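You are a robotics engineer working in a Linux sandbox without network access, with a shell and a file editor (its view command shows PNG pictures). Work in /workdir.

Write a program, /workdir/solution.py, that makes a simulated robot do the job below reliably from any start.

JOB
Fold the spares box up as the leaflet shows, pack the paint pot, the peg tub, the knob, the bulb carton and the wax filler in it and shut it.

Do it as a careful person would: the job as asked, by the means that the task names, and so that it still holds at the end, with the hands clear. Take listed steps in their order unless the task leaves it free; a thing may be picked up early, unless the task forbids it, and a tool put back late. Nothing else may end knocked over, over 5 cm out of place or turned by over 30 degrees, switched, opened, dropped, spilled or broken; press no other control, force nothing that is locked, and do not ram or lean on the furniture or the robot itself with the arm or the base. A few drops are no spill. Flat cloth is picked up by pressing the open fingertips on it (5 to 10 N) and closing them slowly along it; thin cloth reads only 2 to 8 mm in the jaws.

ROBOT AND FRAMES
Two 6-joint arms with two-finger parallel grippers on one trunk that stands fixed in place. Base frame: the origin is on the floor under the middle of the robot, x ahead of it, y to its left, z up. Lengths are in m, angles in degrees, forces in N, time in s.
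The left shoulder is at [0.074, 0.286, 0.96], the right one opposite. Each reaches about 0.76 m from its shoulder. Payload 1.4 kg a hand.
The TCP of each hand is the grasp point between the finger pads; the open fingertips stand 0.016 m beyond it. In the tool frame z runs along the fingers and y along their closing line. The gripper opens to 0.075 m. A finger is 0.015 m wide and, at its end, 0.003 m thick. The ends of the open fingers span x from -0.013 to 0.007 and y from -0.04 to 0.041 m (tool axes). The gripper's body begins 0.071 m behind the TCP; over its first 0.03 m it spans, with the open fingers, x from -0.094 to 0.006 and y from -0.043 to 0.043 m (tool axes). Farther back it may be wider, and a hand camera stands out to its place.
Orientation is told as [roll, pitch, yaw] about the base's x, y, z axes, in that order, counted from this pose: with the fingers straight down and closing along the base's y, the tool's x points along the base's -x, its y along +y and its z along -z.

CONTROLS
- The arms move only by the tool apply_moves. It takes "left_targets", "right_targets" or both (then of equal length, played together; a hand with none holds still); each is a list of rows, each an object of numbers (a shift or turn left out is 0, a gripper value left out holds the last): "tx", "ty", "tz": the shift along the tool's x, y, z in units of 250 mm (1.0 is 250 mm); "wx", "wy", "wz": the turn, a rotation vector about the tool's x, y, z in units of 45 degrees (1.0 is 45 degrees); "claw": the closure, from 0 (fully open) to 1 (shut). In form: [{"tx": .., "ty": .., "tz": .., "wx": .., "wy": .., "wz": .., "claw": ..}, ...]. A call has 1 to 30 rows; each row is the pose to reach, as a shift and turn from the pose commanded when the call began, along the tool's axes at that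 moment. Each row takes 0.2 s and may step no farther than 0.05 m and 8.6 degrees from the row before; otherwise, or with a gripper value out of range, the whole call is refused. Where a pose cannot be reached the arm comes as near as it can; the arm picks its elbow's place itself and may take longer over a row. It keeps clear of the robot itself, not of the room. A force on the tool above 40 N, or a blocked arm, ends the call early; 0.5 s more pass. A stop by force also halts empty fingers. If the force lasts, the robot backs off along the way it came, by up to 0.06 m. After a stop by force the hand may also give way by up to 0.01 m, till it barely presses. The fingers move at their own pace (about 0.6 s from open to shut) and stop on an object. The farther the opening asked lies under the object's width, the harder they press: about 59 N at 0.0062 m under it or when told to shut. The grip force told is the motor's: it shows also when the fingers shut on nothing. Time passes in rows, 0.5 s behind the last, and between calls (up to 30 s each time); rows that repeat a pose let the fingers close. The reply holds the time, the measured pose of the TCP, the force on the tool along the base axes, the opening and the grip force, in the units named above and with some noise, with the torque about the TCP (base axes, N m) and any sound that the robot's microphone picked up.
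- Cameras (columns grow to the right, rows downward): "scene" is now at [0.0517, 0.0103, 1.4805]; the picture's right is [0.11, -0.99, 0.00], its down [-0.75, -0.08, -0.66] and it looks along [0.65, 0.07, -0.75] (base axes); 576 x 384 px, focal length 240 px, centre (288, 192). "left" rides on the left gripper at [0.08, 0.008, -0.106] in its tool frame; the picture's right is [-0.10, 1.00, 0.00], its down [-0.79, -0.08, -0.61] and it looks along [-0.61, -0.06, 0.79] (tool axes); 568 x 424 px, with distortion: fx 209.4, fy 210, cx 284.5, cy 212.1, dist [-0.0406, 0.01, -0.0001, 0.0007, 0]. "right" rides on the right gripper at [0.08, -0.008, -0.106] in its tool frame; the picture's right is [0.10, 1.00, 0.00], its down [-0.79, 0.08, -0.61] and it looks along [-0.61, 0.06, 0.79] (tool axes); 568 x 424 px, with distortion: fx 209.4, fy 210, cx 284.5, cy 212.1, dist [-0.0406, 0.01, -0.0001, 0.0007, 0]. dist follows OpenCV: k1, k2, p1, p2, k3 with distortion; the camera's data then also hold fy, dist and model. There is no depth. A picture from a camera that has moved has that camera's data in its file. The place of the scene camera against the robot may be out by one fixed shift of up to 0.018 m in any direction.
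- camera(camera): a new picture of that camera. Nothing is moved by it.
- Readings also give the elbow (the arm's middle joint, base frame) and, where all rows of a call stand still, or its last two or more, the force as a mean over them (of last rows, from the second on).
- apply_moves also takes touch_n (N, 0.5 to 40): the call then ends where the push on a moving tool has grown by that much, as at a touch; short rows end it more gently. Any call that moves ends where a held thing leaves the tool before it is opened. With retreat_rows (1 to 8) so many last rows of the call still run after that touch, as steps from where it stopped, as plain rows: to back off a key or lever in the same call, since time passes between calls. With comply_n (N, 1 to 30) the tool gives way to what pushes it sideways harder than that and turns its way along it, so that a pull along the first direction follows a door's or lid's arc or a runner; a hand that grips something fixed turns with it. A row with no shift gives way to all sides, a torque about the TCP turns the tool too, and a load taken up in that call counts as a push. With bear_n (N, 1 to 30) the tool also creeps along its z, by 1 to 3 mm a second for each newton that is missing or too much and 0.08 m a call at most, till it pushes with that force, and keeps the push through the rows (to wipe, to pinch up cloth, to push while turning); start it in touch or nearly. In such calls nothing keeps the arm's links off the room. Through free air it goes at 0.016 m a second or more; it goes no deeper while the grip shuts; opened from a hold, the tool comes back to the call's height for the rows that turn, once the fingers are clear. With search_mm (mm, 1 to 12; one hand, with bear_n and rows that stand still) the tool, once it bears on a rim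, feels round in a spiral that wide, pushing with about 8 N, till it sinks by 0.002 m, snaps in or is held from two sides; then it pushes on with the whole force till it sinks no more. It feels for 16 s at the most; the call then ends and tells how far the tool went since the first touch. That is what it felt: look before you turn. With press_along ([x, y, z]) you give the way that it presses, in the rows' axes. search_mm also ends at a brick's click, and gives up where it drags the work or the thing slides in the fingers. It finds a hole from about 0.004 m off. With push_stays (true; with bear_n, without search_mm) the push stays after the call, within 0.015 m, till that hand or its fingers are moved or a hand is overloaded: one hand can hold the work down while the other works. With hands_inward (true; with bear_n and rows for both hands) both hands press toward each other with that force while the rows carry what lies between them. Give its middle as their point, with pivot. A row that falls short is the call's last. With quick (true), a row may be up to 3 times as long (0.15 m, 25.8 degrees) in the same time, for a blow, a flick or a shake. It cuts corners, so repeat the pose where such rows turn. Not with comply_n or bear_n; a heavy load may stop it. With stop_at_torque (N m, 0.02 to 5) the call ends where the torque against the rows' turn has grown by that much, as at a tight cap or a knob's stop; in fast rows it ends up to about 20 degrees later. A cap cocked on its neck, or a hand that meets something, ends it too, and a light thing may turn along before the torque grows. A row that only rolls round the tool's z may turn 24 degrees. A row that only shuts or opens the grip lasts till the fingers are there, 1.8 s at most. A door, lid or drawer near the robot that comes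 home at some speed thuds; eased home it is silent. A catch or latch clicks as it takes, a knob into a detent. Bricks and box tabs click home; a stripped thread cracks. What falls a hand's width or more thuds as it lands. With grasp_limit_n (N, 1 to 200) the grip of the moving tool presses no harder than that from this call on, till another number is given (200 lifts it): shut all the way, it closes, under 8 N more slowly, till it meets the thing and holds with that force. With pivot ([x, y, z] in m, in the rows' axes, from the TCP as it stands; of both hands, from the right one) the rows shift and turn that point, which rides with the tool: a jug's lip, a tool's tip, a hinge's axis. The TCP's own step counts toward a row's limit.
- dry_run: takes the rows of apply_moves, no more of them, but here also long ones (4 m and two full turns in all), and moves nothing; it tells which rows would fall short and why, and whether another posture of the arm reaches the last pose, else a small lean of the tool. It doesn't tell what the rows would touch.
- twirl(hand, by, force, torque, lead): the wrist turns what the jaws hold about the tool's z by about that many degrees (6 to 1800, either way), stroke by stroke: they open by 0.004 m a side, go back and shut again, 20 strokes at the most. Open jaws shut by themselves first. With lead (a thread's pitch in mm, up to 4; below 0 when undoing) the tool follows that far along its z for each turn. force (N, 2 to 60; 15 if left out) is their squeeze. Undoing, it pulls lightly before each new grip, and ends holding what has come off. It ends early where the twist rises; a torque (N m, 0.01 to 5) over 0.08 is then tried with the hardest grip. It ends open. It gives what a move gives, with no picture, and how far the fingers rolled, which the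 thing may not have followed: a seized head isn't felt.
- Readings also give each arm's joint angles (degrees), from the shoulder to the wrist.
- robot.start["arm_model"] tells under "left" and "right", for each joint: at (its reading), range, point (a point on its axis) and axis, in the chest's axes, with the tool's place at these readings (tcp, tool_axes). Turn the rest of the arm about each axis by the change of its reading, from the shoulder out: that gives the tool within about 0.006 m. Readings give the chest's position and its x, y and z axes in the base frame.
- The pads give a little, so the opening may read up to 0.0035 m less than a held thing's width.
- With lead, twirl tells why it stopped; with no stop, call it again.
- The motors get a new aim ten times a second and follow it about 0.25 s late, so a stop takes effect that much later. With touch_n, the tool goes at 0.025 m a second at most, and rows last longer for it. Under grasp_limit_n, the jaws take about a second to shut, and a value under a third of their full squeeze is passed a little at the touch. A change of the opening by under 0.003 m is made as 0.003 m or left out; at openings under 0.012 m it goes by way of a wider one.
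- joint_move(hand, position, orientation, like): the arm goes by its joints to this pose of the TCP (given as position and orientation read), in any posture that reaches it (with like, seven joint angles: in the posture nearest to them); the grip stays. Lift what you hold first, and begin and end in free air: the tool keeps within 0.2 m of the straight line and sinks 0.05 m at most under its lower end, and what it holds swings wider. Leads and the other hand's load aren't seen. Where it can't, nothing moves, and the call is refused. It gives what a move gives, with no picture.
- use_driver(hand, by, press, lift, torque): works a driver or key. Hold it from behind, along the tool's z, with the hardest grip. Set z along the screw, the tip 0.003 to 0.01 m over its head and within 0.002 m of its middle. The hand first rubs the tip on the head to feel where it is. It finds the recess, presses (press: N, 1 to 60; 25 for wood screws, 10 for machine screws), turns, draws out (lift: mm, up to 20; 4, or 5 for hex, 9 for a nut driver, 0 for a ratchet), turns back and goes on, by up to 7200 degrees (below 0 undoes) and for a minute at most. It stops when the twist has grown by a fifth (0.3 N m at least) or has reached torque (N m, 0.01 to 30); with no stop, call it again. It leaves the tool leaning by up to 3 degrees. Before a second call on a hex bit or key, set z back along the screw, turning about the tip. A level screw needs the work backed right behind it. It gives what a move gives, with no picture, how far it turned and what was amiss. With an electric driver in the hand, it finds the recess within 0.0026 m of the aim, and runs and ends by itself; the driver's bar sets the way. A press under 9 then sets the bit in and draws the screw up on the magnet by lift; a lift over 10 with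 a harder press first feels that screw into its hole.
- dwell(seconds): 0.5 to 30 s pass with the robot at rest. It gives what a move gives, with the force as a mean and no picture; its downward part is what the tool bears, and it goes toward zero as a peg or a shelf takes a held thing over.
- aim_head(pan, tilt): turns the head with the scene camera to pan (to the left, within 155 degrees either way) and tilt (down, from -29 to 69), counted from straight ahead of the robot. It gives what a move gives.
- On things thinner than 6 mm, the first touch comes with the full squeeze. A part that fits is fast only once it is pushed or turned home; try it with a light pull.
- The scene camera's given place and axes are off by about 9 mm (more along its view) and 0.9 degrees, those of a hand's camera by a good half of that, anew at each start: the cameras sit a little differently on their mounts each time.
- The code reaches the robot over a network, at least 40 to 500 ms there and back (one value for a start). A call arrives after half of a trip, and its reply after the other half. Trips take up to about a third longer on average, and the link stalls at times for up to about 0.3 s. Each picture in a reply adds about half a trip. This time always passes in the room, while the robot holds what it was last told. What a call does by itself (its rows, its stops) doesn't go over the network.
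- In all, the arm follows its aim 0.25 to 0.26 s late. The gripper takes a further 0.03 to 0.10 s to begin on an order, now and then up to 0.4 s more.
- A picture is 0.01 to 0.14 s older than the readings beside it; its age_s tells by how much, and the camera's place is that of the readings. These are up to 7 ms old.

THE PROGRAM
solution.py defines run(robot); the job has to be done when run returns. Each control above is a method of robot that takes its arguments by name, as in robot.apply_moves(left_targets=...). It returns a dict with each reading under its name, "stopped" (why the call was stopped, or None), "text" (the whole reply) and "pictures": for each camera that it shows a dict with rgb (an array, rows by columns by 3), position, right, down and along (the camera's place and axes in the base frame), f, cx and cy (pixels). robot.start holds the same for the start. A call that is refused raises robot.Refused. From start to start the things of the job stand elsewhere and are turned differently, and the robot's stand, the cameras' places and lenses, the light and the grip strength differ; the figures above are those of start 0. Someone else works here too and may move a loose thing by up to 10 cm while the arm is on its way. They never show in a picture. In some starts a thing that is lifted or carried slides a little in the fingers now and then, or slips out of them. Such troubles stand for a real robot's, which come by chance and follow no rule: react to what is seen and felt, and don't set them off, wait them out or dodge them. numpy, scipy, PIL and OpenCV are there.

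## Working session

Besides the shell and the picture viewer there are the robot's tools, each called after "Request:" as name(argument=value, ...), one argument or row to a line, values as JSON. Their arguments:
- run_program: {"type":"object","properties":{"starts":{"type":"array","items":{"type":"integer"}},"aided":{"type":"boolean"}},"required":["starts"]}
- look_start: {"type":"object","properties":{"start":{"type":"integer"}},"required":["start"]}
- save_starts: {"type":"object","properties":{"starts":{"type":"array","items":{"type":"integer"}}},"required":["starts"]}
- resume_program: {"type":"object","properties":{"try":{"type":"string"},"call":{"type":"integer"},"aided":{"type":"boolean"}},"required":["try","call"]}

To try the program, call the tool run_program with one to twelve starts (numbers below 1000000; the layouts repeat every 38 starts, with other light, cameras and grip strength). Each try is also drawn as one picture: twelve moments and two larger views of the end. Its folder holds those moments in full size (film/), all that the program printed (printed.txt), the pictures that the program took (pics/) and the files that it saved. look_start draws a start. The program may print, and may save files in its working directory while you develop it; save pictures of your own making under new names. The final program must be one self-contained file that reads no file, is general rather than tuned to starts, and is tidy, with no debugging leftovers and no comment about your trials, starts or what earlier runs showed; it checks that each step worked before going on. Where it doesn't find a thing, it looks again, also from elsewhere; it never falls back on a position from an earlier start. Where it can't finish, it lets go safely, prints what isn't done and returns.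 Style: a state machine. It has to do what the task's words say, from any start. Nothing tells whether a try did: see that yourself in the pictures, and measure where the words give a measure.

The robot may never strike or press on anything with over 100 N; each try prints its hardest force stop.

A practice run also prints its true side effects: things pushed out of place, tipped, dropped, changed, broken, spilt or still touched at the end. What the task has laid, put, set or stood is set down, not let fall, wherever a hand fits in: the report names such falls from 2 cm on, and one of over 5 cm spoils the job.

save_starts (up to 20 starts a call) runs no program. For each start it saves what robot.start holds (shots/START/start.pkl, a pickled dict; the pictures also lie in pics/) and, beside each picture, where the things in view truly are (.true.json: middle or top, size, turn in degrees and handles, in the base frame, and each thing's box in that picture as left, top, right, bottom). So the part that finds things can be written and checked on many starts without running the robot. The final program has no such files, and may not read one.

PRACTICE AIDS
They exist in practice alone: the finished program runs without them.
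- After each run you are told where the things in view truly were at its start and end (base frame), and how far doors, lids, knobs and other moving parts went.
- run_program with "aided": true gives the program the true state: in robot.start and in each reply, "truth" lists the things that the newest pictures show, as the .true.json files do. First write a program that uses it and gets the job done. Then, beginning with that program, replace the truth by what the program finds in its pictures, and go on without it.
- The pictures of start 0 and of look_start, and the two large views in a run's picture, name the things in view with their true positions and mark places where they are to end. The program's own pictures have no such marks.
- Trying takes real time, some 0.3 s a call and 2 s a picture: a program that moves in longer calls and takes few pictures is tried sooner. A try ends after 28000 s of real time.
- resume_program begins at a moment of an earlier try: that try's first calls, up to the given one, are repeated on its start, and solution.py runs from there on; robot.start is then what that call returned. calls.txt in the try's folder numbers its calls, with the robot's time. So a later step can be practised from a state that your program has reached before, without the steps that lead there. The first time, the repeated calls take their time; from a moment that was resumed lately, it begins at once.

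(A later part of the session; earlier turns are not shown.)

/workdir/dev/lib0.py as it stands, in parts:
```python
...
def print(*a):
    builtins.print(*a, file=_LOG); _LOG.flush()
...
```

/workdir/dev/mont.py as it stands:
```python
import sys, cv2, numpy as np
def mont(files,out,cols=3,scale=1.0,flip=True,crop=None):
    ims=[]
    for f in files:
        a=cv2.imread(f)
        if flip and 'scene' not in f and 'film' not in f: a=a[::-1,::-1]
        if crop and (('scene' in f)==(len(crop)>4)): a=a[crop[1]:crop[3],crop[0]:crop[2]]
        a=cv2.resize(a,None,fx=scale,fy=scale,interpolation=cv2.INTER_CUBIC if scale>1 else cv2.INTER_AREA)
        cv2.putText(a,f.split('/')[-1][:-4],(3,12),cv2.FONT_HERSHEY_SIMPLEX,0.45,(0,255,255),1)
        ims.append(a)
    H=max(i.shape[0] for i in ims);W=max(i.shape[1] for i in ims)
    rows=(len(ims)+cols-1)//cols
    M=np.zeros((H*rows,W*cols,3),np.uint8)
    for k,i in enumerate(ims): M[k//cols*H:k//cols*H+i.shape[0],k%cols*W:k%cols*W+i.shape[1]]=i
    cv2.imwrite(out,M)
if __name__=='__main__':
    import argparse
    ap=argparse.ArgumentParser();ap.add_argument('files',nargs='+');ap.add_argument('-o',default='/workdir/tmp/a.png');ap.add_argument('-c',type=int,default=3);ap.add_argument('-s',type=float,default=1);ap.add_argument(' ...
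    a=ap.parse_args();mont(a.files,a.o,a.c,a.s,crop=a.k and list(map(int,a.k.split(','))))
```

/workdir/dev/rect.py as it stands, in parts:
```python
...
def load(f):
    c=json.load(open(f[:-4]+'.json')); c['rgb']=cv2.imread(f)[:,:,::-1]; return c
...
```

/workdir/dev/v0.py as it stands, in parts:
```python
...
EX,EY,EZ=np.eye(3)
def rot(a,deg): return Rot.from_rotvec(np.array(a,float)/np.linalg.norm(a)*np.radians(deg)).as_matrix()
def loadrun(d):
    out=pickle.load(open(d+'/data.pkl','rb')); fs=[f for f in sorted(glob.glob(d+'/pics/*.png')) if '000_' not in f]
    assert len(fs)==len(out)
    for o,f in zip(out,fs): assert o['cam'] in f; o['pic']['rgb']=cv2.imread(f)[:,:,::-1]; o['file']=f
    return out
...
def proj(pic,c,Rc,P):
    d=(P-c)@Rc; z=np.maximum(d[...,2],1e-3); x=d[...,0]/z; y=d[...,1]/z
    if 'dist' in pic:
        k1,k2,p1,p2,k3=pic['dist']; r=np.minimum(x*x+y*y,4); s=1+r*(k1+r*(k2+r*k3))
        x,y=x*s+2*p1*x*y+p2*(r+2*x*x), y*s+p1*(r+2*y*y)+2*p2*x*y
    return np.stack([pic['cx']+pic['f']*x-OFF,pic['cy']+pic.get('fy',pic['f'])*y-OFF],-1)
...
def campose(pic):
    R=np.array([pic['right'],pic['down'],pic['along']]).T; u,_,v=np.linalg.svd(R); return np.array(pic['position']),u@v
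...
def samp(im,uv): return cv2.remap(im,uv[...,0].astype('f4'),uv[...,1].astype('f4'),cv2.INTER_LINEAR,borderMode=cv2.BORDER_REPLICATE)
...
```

```bash
cd /workdir; ls runs | tail -15; ls tmp | head -80; ls runs/056_start0/pics; for n in 033 034 037 038; do d=$(ls -d runs/${n}_start14); echo "=== $d"; sed -n '/^def run/,$p' $d/solution.py; done
```

```text
057_start23
057_start24
057_start25
057_start26
058_start27
058_start28
058_start29
058_start30
058_start31
058_start32
058_start33
058_start34
058_start35
058_start36
058_start37
a.png
b.png
ch.py
f2.py
fit1.pkl
fit14.pkl
fit8.pkl
fitdry.py
lay.py
lay2.py
log.txt
m0.png
m1.png
m2.png
m3.png
mosaic1.png
mosaic14.png
mosaic8.png
r2.py
reach.py
s.py
t1.py
t2.py
t3.py
t4.py
t5.py
t6.py
t7.py
tops.py
000_left.json
000_left.png
000_right.json
000_right.png
000_scene.json
000_scene.png
004_scene.json
004_scene.png
006_scene.json
006_scene.png
008_left.json
008_left.png
011_left.json
011_left.png
013_left.json
013_left.png
016_left.json
016_left.png
018_left.json
018_left.png
020_left.json
020_left.png
023_left.json
023_left.png
028_right.json
028_right.png
030_right.json
030_right.png
033_right.json
033_right.png
035_right.json
035_right.png
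038_right.json
038_right.png
040_right.json
040_right.png
043_right.json
043_right.png
047_right.json
047_right.png
049_right.json
049_right.png
054_scene.json
054_scene.png
=== runs/033_start14
def run(robot):
    b = Bot(robot)
    cam=lambda c: robot.camera(camera=c)
    L,Rr='left','right'
    F=Fr(0.42,0.02,0); seq(b,L,[wall(F,L,91,0.01,15)],quiet=True); regrip(b,L)
    F=Frame(cam('scene'))
    def at(X,z,gap,pit=0):
        R=F.o(0,pit,0)@rot(EZ,-90); y=gap/2*np.sign(R[:,1]@F.R[:,0])
        return tip(F.p(X,-0.03,z),R,y),R,claw(gap)
    def go(*P): r=b.play({Rr:list(P)},step=0.012); print('     tip',tipat(b,F,Rr)); return r
    b.play({Rr:[at(-0.175,0.13,0),at(-0.175,0.055,0)]},quiet=True)
    go(at(-0.15,0.06,0),at(-0.12,0.08,0)); go(at(-0.095,0.086,0.0)); go(at(-0.075,0.086,0.0)); cam(Rr)
    for t in (20,45,70,90):
        go(at(-0.0735+0.036*np.sin(np.radians(t)),0.05+0.036*np.cos(np.radians(t)),0.05 if t>30 else 0)); cam(Rr)
    for z in (0.04,0.03,0.02,0.012): go(at(-0.043,z,0.05)); cam(Rr)
    cam('scene')
=== runs/034_start14
def run(robot):
    b = Bot(robot)
    cam=lambda c: robot.camera(camera=c)
    L,Rr='left','right'
    F=Fr(0.414,0.017,-1)
    def at(X,z,gap,pit=0):
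        R=F.o(0,pit,0)@rot(EZ,-90); y=gap/2*np.sign(R[:,1]@F.R[:,0])
        return tip(F.p(X,-0.03,z),R,y),R,claw(gap)
    b.cmd[Rr]=at(-0.043,0.03,0.05)[:2]
    def go(*P): r=b.play({Rr:list(P)},step=0.012); print('     tip',tipat(b,F,Rr)); return r
    P=b.cmd[L]; seq(b,L,[P],0.7); seq(b,L,[up(P,0.05),(np.array([0.36,0.3,0.9]),rpy(0,0,0))])
    for z in (0.02,0.01,0.0): go(at(-0.043,z,0.05)); cam(Rr)
    p,R=b.cmd[Rr]; p=p+EZ*0.012
    for g in (0.04,0.03,0.02,0.0): 
        r=go((p,R,claw(g))); cam(Rr); extra(r)
    go((p,R,0.5)); go((p+EZ*0.06,R,0.5)); show(cam('scene')); cam(Rr)
=== runs/037_start14
def run(robot):
    b = Bot(robot); b.lax=5
    cam=lambda c: robot.camera(camera=c)
    L,Rr='left','right'
    F=Fr(0.414,0.017,-1)
    def at(X,z,gap,pit=0):
        R=F.o(0,pit,0)@rot(EZ,-90); y=gap/2*np.sign(R[:,1]@F.R[:,0])
        return tip(F.p(X,-0.03,z),R,y),R,claw(gap)
    b.cmd[Rr]=at(-0.043,0.03,0.05)[:2]
    def go(*P): r=b.play({Rr:list(P)},step=0.012); print('     tip',tipat(b,F,Rr)); extra(r); return r
    for X,z,g in ((-0.050,0.025,0.040),(-0.052,0.01,0.036),(-0.054,-0.005,0.033),(-0.058,-0.01,0.028),(-0.062,-0.005,0.022),(-0.068,0.0,0.015),(-0.075,0.008,0.0)):
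        go(at(X,z,g))
    cam(Rr); p,R=b.cmd[Rr]
    go((p,R,0.6)); go((p+EZ*0.08,R,0.6)); show(cam('scene')); cam(Rr)
=== runs/038_start14
def run(robot):
    b = Bot(robot); b.lax=5
    cam=lambda c: robot.camera(camera=c)
    L,Rr='left','right'
    F=Fr(0.414,0.017,-1)
    def at(X,z,gap,pit=0):
        R=F.o(0,pit,0)@rot(EZ,-90); y=gap/2*np.sign(R[:,1]@F.R[:,0])
        return tip(F.p(X,-0.03,z),R,y),R,claw(gap)
    b.cmd[Rr]=at(-0.052,0.01,0.036)[:2]
    def go(*P,**k): r=b.play({Rr:list(P)},step=0.012,**k); extra(r); return r
    for X,z,g in ((-0.056,-0.003,0.029),(-0.060,-0.012,0.022),(-0.064,-0.016,0.017),(-0.067,-0.018,0.013),(-0.070,-0.02,0.010),(-0.073,-0.022,0.006)):
        go(at(X,z,g))
    cam(Rr); go(at(-0.075,0.01,0)); p,R=b.cmd[Rr]
    go((p,R,0.3)); show(cam('scene')); cam(Rr)
```

```bash
cd /workdir; python3 - <<'E'
import json
t=json.load(open('shots/0/pics/000_scene.true.json'))
print(t.keys())
for x in t['things'][:30]: print(x)
E
ls runs/056_start0/; ls runs/052_start14 runs/052_start14/pics | head -60
```

```text
dict_keys(['time_s', 'things'])
{'name': 'spares box', 'centre': [0.429, 0.099, 0.741], 'size': [0.213, 0.153, 0.003], 'yaw': -107.0, 'tilt': 0, 'foot_top_z': [0.74, 0.743], 'box': [228, 243, 305, 288]}
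{'name': 'paint pot', 'centre': [0.576, -0.233, 0.77], 'size': [0.036, 0.036, 0.036], 'yaw': -67.0, 'tilt': 0, 'foot_top_z': [0.752, 0.788], 'box': [359, 215, 371, 228]}
{'name': 'spares box inside', 'top': [0.431, 0.098, 0.743], 'size': [0.186, 0.116], 'yaw': -107.0}
{'name': 'peg tub', 'centre': [0.589, -0.319, 0.765], 'size': [0.042, 0.042, 0.027], 'yaw': -67.0, 'tilt': 0, 'foot_top_z': [0.752, 0.779], 'box': [381, 215, 395, 228]}
{'name': 'knob', 'centre': [0.496, -0.268, 0.766], 'size': [0.03, 0.03, 0.028], 'yaw': -67.0, 'tilt': 0, 'foot_top_z': [0.752, 0.78], 'box': [373, 237, 383, 248]}
{'name': 'bulb carton', 'centre': [0.501, -0.355, 0.768], 'size': [0.052, 0.034, 0.032], 'yaw': -59.0, 'tilt': 0, 'foot_top_z': [0.752, 0.784], 'box': [393, 235, 415, 253]}
{'name': 'wax filler', 'centre': [0.409, -0.327, 0.762], 'size': [0.068, 0.022, 0.02], 'yaw': -72.0, 'tilt': 0, 'foot_top_z': [0.752, 0.772], 'box': [388, 263, 413, 277]}
{'name': 'spares box right front ear', 'centre': [0.294, 0.004, 0.741], 'handles': [[0.273, 0.015, 0.741]], 'moves': 'turns', 'axis': [0.29, 0.96, 0.0], 'pivot': [0.321, -0.005, 0.741], 'now': -0.0, 'shut_open': [90.0, 0.0], 'box': [281, 288, 301, 311]}
{'name': 'spares box wall top', 'centre': [0.308, 0.136, 0.741], 'moves': 'turns', 'axis': [0.29, 0.96, 0.0], 'pivot': [0.311, 0.135, 0.741], 'now': -0.0, 'shut_open': [90.0, 0.0], 'box': [219, 276, 280, 305]}
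{'name': 'spares box inner wall', 'centre': [0.283, 0.144, 0.741], 'handles': [[0.268, 0.148, 0.741]], 'moves': 'turns', 'axis': [0.29, 0.96, 0.0], 'pivot': [0.305, 0.137, 0.741], 'now': 0.0, 'shut_open': [90.0, 0.0], 'box': [212, 278, 279, 320]}
{'name': 'spares box front wall', 'centre': [0.334, 0.128, 0.741], 'moves': 'turns', 'axis': [0.29, 0.96, 0.0], 'pivot': [0.356, 0.121, 0.741], 'now': -0.0, 'shut_open': [90.0, 0.0], 'box': [219, 263, 287, 304]}
{'name': 'spares box right side', 'centre': [0.392, -0.026, 0.741], 'moves': 'turns', 'axis': [-0.96, 0.29, 0.0], 'pivot': [0.398, -0.003, 0.741], 'now': 0.0, 'shut_open': [90.0, 0.0], 'box': [288, 247, 317, 293]}
{'name': 'spares box left front ear', 'centre': [0.369, 0.253, 0.741], 'handles': [[0.345, 0.251, 0.741]], 'moves': 'turns', 'axis': [0.29, 0.96, 0.0], 'pivot': [0.397, 0.245, 0.741], 'now': -0.0, 'shut_open': [90.0, 0.0], 'box': [209, 257, 227, 278]}
{'name': 'spares box right back ear', 'centre': [0.487, -0.054, 0.741], 'handles': [[0.507, -0.056, 0.741]], 'moves': 'turns', 'axis': [-0.29, -0.96, 0.0], 'pivot': [0.461, -0.047, 0.741], 'now': 0.0, 'shut_open': [90.0, 0.0], 'box': [305, 235, 320, 252]}
{'name': 'spares box back wall', 'centre': [0.525, 0.07, 0.741], 'moves': 'turns', 'axis': [-0.29, -0.96, 0.0], 'pivot': [0.503, 0.077, 0.741], 'now': -0.0, 'shut_open': [90.0, 0.0], 'box': [299, 232, 309, 246]}
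{'name': 'spares box left side', 'centre': [0.467, 0.223, 0.741], 'moves': 'turns', 'axis': [0.96, -0.29, 0.0], 'pivot': [0.46, 0.201, 0.741], 'now': 0.0, 'shut_open': [90.0, 0.0], 'box': [216, 223, 244, 262]}
calls.txt
data.pkl
film
film.png
log.txt
pics
printed.txt
solution.py
runs/052_start14:
calls.txt
film
film.png
log.txt
pics
printed.txt
solution.py

runs/052_start14/pics:
495_left.json
495_left.png
497_left.json
497_left.png
499_left.json
499_left.png
501_left.json
501_left.png
503_left.json
503_left.png
505_left.json
505_left.png
507_left.json
507_left.png
509_left.json
509_left.png
511_left.json
511_left.png
512_scene.json
512_scene.png
533_left.json
533_left.png
535_scene.json
535_scene.png
539_scene.json
539_scene.png
542_scene.json
542_scene.png
546_left.json
546_left.png
547_scene.json
547_scene.png
551_right.json
551_right.png
552_right.json
552_right.png
554_left.json
554_left.png
555_right.json
555_right.png
557_left.json
557_left.png
558_right.json
558_right.png
560_left.json
560_left.png
561_right.json
561_right.png
563_left.json
563_left.png
```

```bash
cd /workdir; P=runs/052_start14/pics; python3 dev/mont.py $P/495_left.png $P/512_scene.png $P/539_scene.png $P/547_scene.png $P/552_right.png $P/561_right.png -c 3; P=runs/056_start0/pics;  python3 dev/mont.py $P/004_scene.png $P/006_scene.png $P/008_left.png $P/028_right.png $P/047_right.png $P/049_right.png -c 3 -o tmp/b.png
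```

```text
(no output)
```

View /workdir/tmp/a.png

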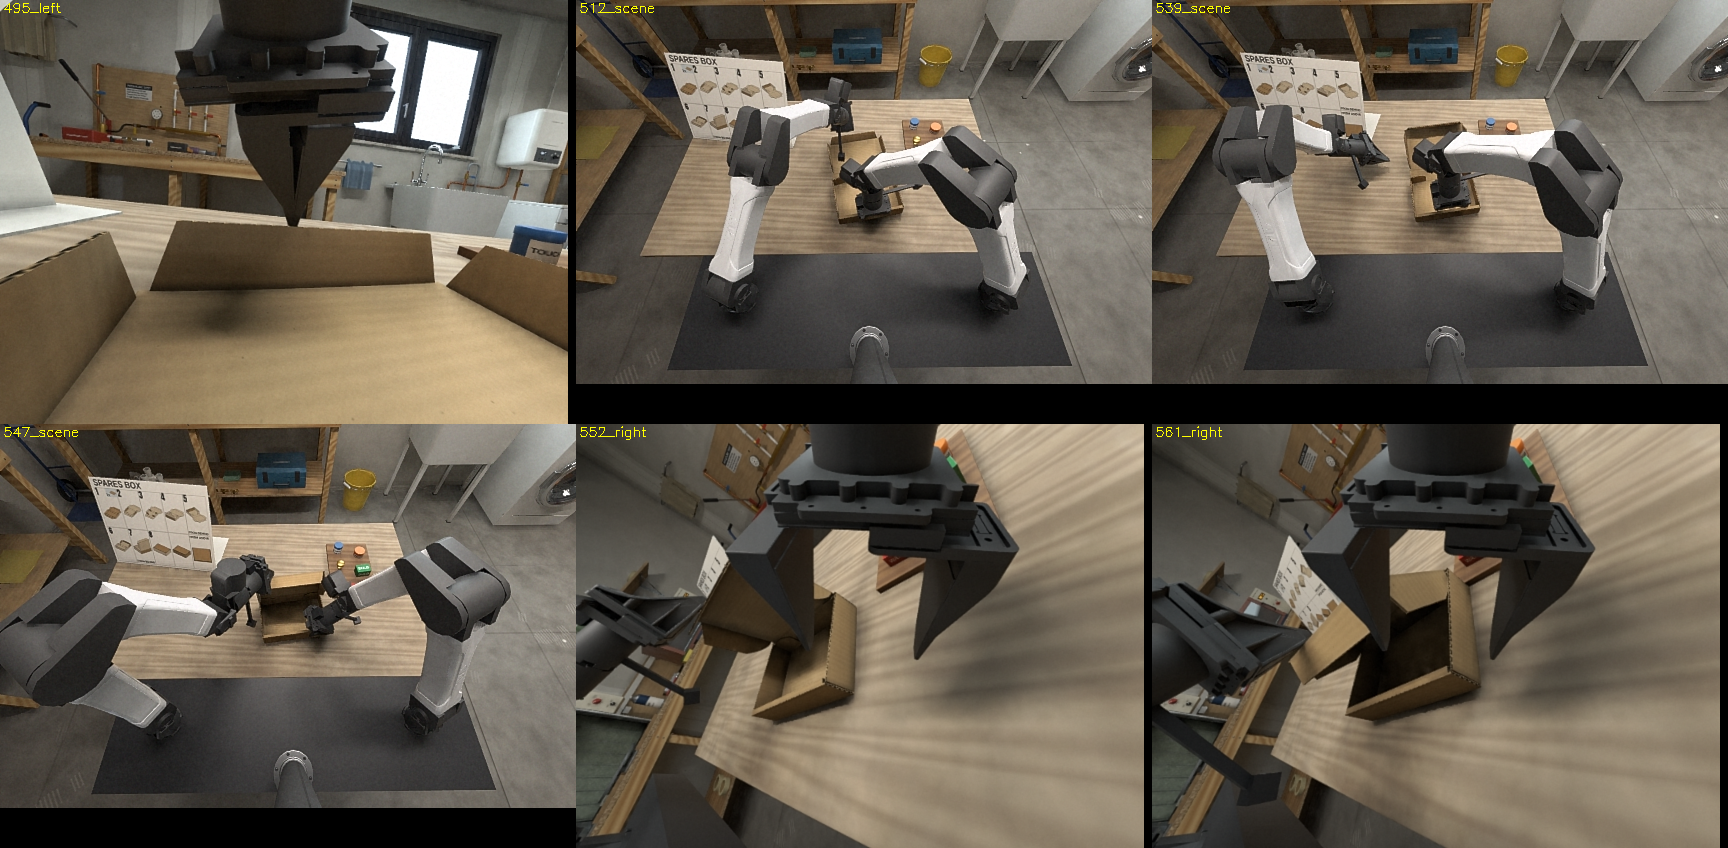

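View /workdir/tmp/b.png

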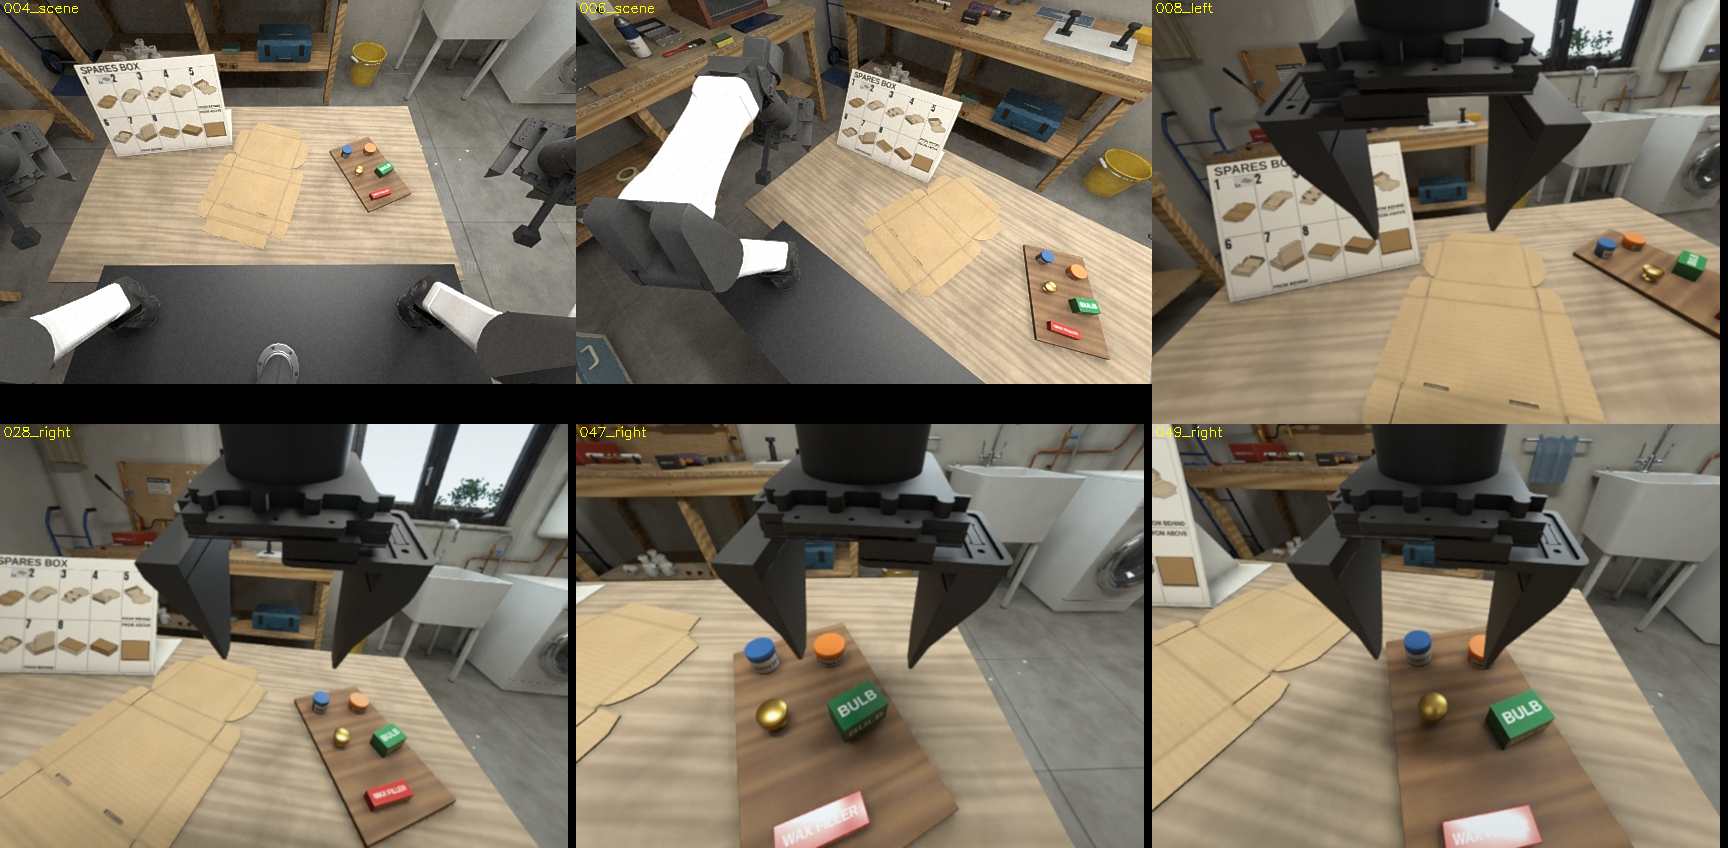

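```bash
cd /workdir; for n in 019 021; do d=$(ls -d runs/${n}_start14); echo "=== $d"; sed -n '/^def run/,$p' $d/solution.py; done; dev/lg 019 | cut -c1-130 | head -24; dev/lg 029 | cut -c1-130 | head -8
python3 - <<'E'
import glob,re,numpy as np
for d in sorted(glob.glob('/workdir/runs/05[678]_*'))[::3]:
    L=[list(map(int,re.findall(r'-?\d+',l.split('lag')[1].split('F')[0]))) for l in open(d+'/log.txt') if 'lag' in l]
    F=[list(map(int,re.findall(r'-?\d+',l.split(' F ')[1].split('g')[0]))) for l in open(d+'/log.txt') if 'lag' in l]
    L=np.array(L);print(d[-7:],L.mean(0).round(1),L.std(0).round(1),np.abs(F).max(0))
E
```

```text
=== runs/019_start14
def run(robot):
    b = Bot(robot)
    cam=lambda c: robot.camera(camera=c)
    b.go('left',b.cmd['left'][0]+[0,0.03,0.01],quiet=True)
    F=Frame(cam('scene'))
    hold(b,F,'right',0,0.0,14,F.o(20,0,0))
    F=Frame(b.last)
    Rf=rot(EX,-90)@rpy(0,0,0)
    G=lambda a,r=0.02,side=0:grip(F,'LS',{'LS':a},-0.01,0.1065+r,Rf,side)
    R=G(42)[1]; g=0.03
    def at(y,z,**k): return b.go('left',tip(F.p(-0.01,y,z)+off,R,g/2),R,**k)
    off=0
    at(0.175,0.05,claw=claw(g),quiet=True); at(0.175,0.015,quiet=True); at(0.175,-0.02,step=0.004,touch_n=4)
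    off=b.cmd['left'][0]-tip(F.p(-0.01,0.175,0),R,g/2); print(off)
    at(0.138,-0.001,step=0.008); cam('left')
    at(0.130,0.022,step=0.008); at(0.122,0.04,step=0.008); cam('left')
    at(0.112,0.02,step=0.008); cam('left')
    p,R=G(45); b.go('left',p+off,R,claw=1); cam('left')
    b.sync('right'); b.go('right',b.cmd['right'][0]+F.R@[0,-0.1,0.1],quiet=True)
    for a in (60,80,100,118):
        p,R=G(a); r=b.go('left',p+off,R)
        if r['stopped']: return
    cam('left')
    p,R=G(90); b.go('left',p+off,R); b.go('left',p+off,R,claw=0.6); cam('left')
=== runs/021_start14
def run(robot):
    b = Bot(robot)
    cam=lambda c: robot.camera(camera=c)
    F=Frame(cam('scene'))
    Rf=rot(EX,-90)@rpy(0,-25,0)
    G=lambda a,r=0.02,side=0:grip(F,'LS',{'LS':a},-0.01,0.1065+r,Rf,side)
    def go(a,c=None,**k):
        p,R=G(a); return b.go('left',p+[0,0,0.002],R,claw=c,**k)
    def cycle(top,wait,back,n=1):
        go(back,1,quiet=True)
        b.play({'left':[(G(a)[0]+[0,0,0.002],G(a)[1],None) for a in list(range(back,top,8))+[top]]},quiet=True)
        for i in range(n): r=robot.dwell(seconds=wait)
        m=ang(r,'LS')
        b.play({'left':[(G(a)[0]+[0,0,0.002],G(a)[1],None) for a in list(range(top,back,-8))+[back]]},quiet=True)
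        r=go(back,0.4,quiet=True)
        print('top',top,'got',m,'wait',wait,'n',n,'rest',ang(r,'LS'),ang(robot.dwell(seconds=10),'LS'), state(r))
    cycle(133,10,78)
    cycle(133,30,80)
    cycle(133,30,82,3)
49 r [400  31 761] lag [ 1 -5  3] [0 0 0] F [-2 -5  9] g0.0  ([0.397, 0.034, 0.741], -74.0, 0) LS=8
53 l [337 203 765] lag [0 0 0] [0 0 0] F [ 0  1 -1] g30.0 row 5 (left hand): the force on the too ([0.398, 0.036, 0.741], -74.0, 0
[-0.0013  0.0019  0.003 ]
54 l [348 173 765] lag [-1 -6 -1] [-1  0 -1] F [-3  2  3] g30.0  LS=11
56 l [349 167 777] lag [ 1 -7 10] [-3  0 -1] F [ 1  0 -4] g30.2  LS=27
57 l [350 162 789] lag [  2 -10  16] [-4  0 -1] F [ 0  2 -4] g30.2  LS=42
58 l [351 154 775] lag [  4 -12  10] [-4 -1 -1] F [-1  4  0] g30.2  LS=36
60 l [350 161 769] lag [ 0 -1  1] [0 0 0] F [-2  2  2] g2.2  ([0.398, 0.037, 0.741], -74.0, 0) LS=46
62 l [354 151 775] lag [-2  2  0] [1 1 0] F [ 1  1 -2] g2.2  ([0.399, 0.034, 0.742], -75.0, 0) LS=59
64 l [357 139 782] lag [-2  2 -2] [1 1 0] F [-2  1  0] g2.2  ([0.399, 0.034, 0.743], -75.0, 1) LS=78 RS=1
65 l [360 128 780] lag [-1  2  0] [1 1 0] F [-3  2  2] g2.2  ([0.4, 0.034, 0.742], -75.0, 1) LS=98 RS=1
66 l [364 118 777] lag [-2  2  0] [1 1 0] F [-3  3  1] g2.2  ([0.401, 0.036, 0.742], -74.0, 0) LS=116 RS=1
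67 l [359 134 780] lag [-3  1  0] [0 1 0] F [ 3 -2  0] g1.9  ([0.398, 0.036, 0.742], -74.0, 0) LS=90 RS=1
68 l [358 135 780] lag [-2  0  1] [0 1 0] F [1 0 0] g30.0  ([0.4, 0.029, 0.742], -74.0, 0) LS=63 RS=1
off [0.     0.     0.0098]
403 r [409 -60 791] lag [-3  5  0] [1 1 1] F [ 0 -1  0] g30.0  ([0.391, 0.061, 0.756], -79.0, 6) FW=1 LFE=-1 LS=94 RS=16
404 r [409 -67 777] lag [ 1 -6 -6] [-1  2 -2] F [-2  1  2] g2.4  ([0.389, 0.055, 0.749], -79.0, 2) FW=1 LFE=-1 RS=42
50 [ 0.23 -0.06  0.09] [-0.  -0.8 -0.1]
60 [0.18 0.09 0.03] [ 0.  -0.4 -0.7]
75 [ 0.18  0.16 -0.09] [ 0.2 -0.   0.6]
90 [ 0.2   0.33 -0.07] [ 1.3 -0.   1.2]
105 [ 0.19  0.18 -0.08] [-0.6 -0.3  0.7]
_start0 [-0.2  0.4  0.2  0.   0.   0. ] [1.1 1.4 1.8 0.3 0.3 0. ] [3 2 3]
start12 [ 0.3  0.1  0.6  0.  -0.1 -0. ] [2.  1.2 2.  0.  0.4 0.2] [4 3 2]
_start3 [-0.4  0.2  0.7  0.  -0.1 -0. ] [2.3 1.8 1.9 0.2 0.3 0.2] [6 3 3]
_start6 [ 0.7 -0.5  0.8 -0.   0.  -0.1] [2.3 1.3 1.9 0.2 0.5 0.3] [2 3 3]
start15 [-0.2 -0.8 -0.2  0.   0.   0. ] [1.5 1.6 1.8 0.4 0.2 0.2] [5 3 3]
start18 [ 0.1 -0.1 -0.1  0.   0.   0. ] [1.3 1.5 2.1 0.  0.3 0. ] [4 2 3]
start21 [ 1.1 -0.6  0.9  0.  -0.1  0. ] [1.3 1.3 1.2 0.  0.3 0. ] [3 3 4]
start24 [-0.6 -0.4 -0.5 -0.   0.   0. ] [1.5 1.4 1.6 0.2 0.3 0. ] [4 2 3]
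start27 [ 0.3 -0.1  0.5  0.1 -0.   0. ] [1.1 1.5 1.6 0.3 0.2 0. ] [4 2 3]
start30 [ 0.   0.3  0.4  0.   0.  -0.1] [1.1 1.1 1.6 0.3 0.4 0.3] [6 3 3]
start33 [-0.2  0.4 -0.1 -0.   0.1 -0. ] [1.2 1.1 2.  0.2 0.6 0.2] [6 4 3]
start36 [ 0.7  0.4  0.6 -0.  -0.1  0. ] [1.8 1.7 2.2 0.2 0.5 0. ] [2 3 3]
```

```bash
cd /workdir; python3 dev/mont.py $(for k in 5 12 20 7 9 33; do ls runs/05[5-8]_start$k/pics/*_scene.png | sed -n 2p; done) -c 3
```

```text
(no output)
```

View /workdir/tmp/a.png

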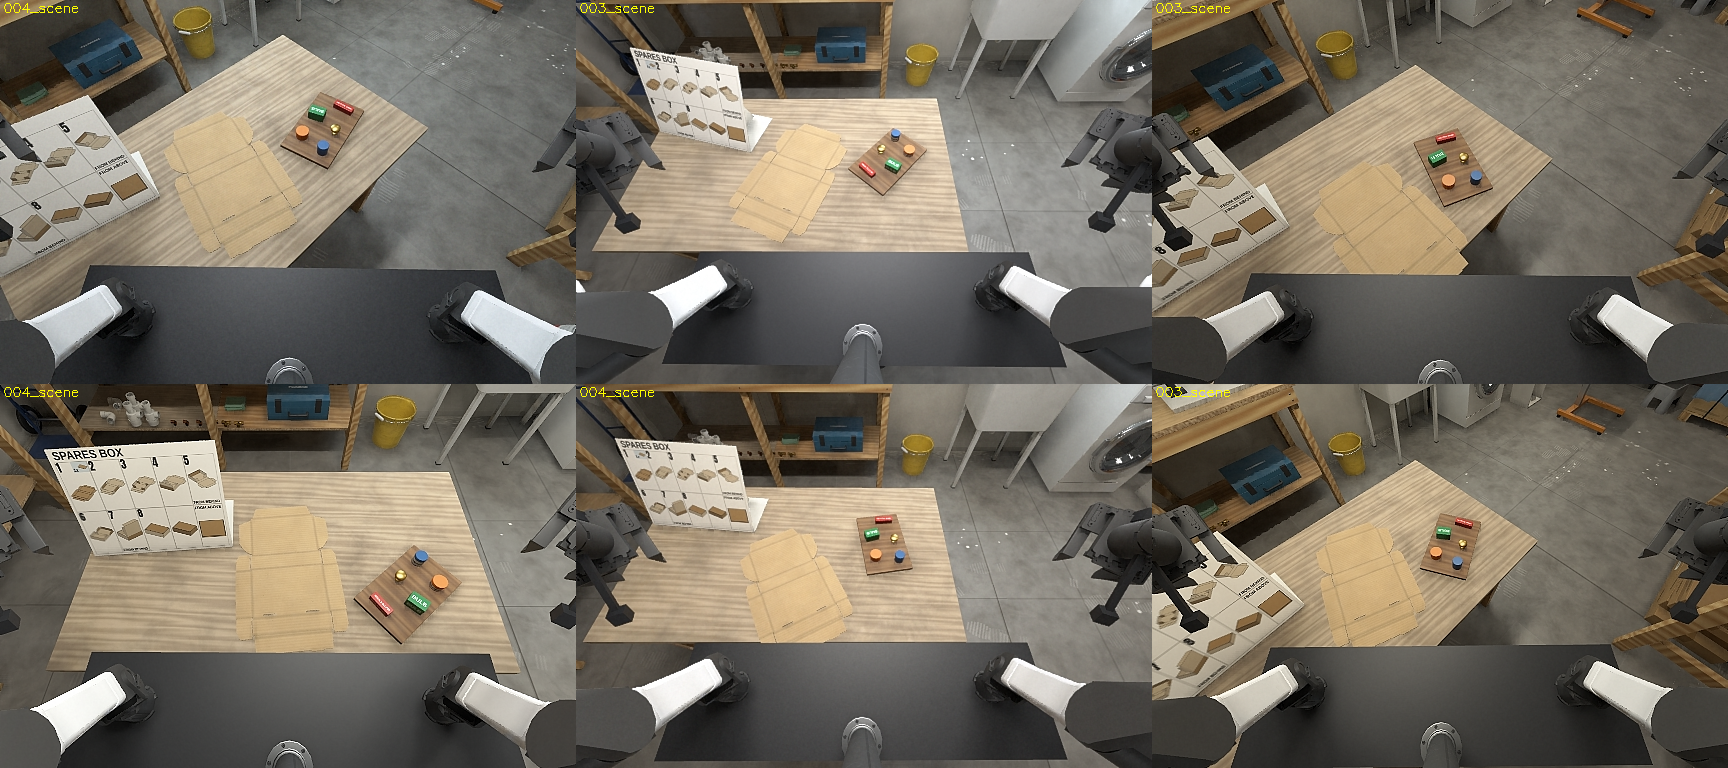

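```bash
cd /workdir; cat > tmp/c1.py <<'E'
import sys; sys.path.insert(0,'dev')
from v0 import *
runs={int(d.split('start')[1]):d for d in glob.glob('runs/05[5-8]_*')}
rows=[]
for k in sorted(runs):
    D=loadrun(runs[k]); T={t['name']:t for o in D for t in (o['truth'] or [])}
    if k==0: print([n for n in T if not n.startswith('spares box ')])
    b=T['spares box']; B=rot(EZ,b['yaw']+90); c=np.array([*b['centre'][:2],.74])
    out=[]
    for cam in ('scene','left','right'):
      vals=[]
      for o in [o for o in D if o['cam']==cam][:(1 if cam=='scene' else 6)]:
        pic=o['pic']; a=cv2.GaussianBlur(pic['rgb'].astype('f4'),(0,0),0.7); l=np.log(a+4); f=np.dstack([l[...,0]-l[...,2],l[...,0]-l[...,1],l.mean(2)])
        def med(P):
            u=proj(pic,*campose(pic),P); H,W=l.shape[:2]; u=u[(u[:,0]>0)&(u[:,0]<W)&(u[:,1]>0)&(u[:,1]<H)]; v=samp(f,u[None])[0]; v=v[v[:,2]>np.percentile(v[:,2],80)-.35]; return np.median(v,0)
        g=np.array([(x,y,0) for x in np.arange(-.1,.25,.01) for y in np.arange(-.06,.07,.01)])@B.T+c
        t=np.array([(x,y,0) for x in np.arange(-.1,.25,.01) for y in (.19,.2,.21,-.18)])@B.T+c
        v=[med(g),med(t)]
        if cam=='scene':
            I=np.array([T[n]['centre'] for n in ('paint pot','peg tub','knob','bulb carton','wax filler')]); P=np.array([(p+q)/2 for p in I for q in I if 0.07<np.linalg.norm(p-q)<0.12]); P[:,2]=.752; v.append(med(P))
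        vals.append(np.concatenate(v))
      out.append(np.median(vals,0))
      if cam!='scene': out.append(np.ptp(vals,axis=0)[[0,2,3]])
    rows.append(np.concatenate(out))
rows=np.array(rows); np.set_printoptions(precision=2)
def st(n,a): print(n,'min',a.min(0),'med',np.median(a,0),'max',a.max(0))
st('scene table',rows[:,3:6]); st('card-table',rows[:,:3]-rows[:,3:6]); st('board-table',rows[:,6:9]-rows[:,3:6])
for o in (9,18): st('hand table',rows[:,o+3:o+6]); st('card-table',rows[:,o:o+3]-rows[:,o+3:o+6]); st('ptp',rows[:,o+6:o+9])
pic=D[0]['pic']; print({k:v for k,v in pic.items() if k!='rgb'})
E
python3 tmp/c1.py
```

```text
['spares box', 'paint pot', 'peg tub', 'knob', 'bulb carton', 'wax filler', 'spares board']
scene table min [0.21 0.07 4.89] med [0.3  0.11 5.13] max [0.43 0.2  5.38]
card-table min [ 0.07 -0.03  0.04] med [0.14 0.04 0.08] max [0.15 0.04 0.12]
board-table min [ 0.14  0.08 -0.38] med [ 0.19  0.11 -0.28] max [0.23 0.12 0.01]
hand table min [0.21 0.07 4.97] med [0.31 0.11 5.13] max [0.42 0.16 5.3 ]
card-table min [0.12 0.02 0.01] med [0.14 0.04 0.08] max [0.15 0.04 0.11]
ptp min [0.   0.04 0.  ] med [0.01 0.13 0.01] max [0.39 1.33 0.12]
hand table min [0.18 0.06 5.01] med [0.3  0.11 5.1 ] max [0.5  0.23 5.29]
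card-table min [0.08 0.02 0.05] med [0.14 0.04 0.08] max [0.16 0.05 0.16]
ptp min [0.   0.02 0.01] med [0.01 0.12 0.02] max [0.39 1.32 0.3 ]
{'position': array([0.03, 0.  , 1.46]), 'right': array([ 0., -1.,  0.]), 'down': array([-0.88, -0.  , -0.47]), 'along': array([ 0.47,  0.  , -0.88]), 'f': 220.1, 'cx': 288.0, 'cy': 192.0, 'age_s': 0.038}
```

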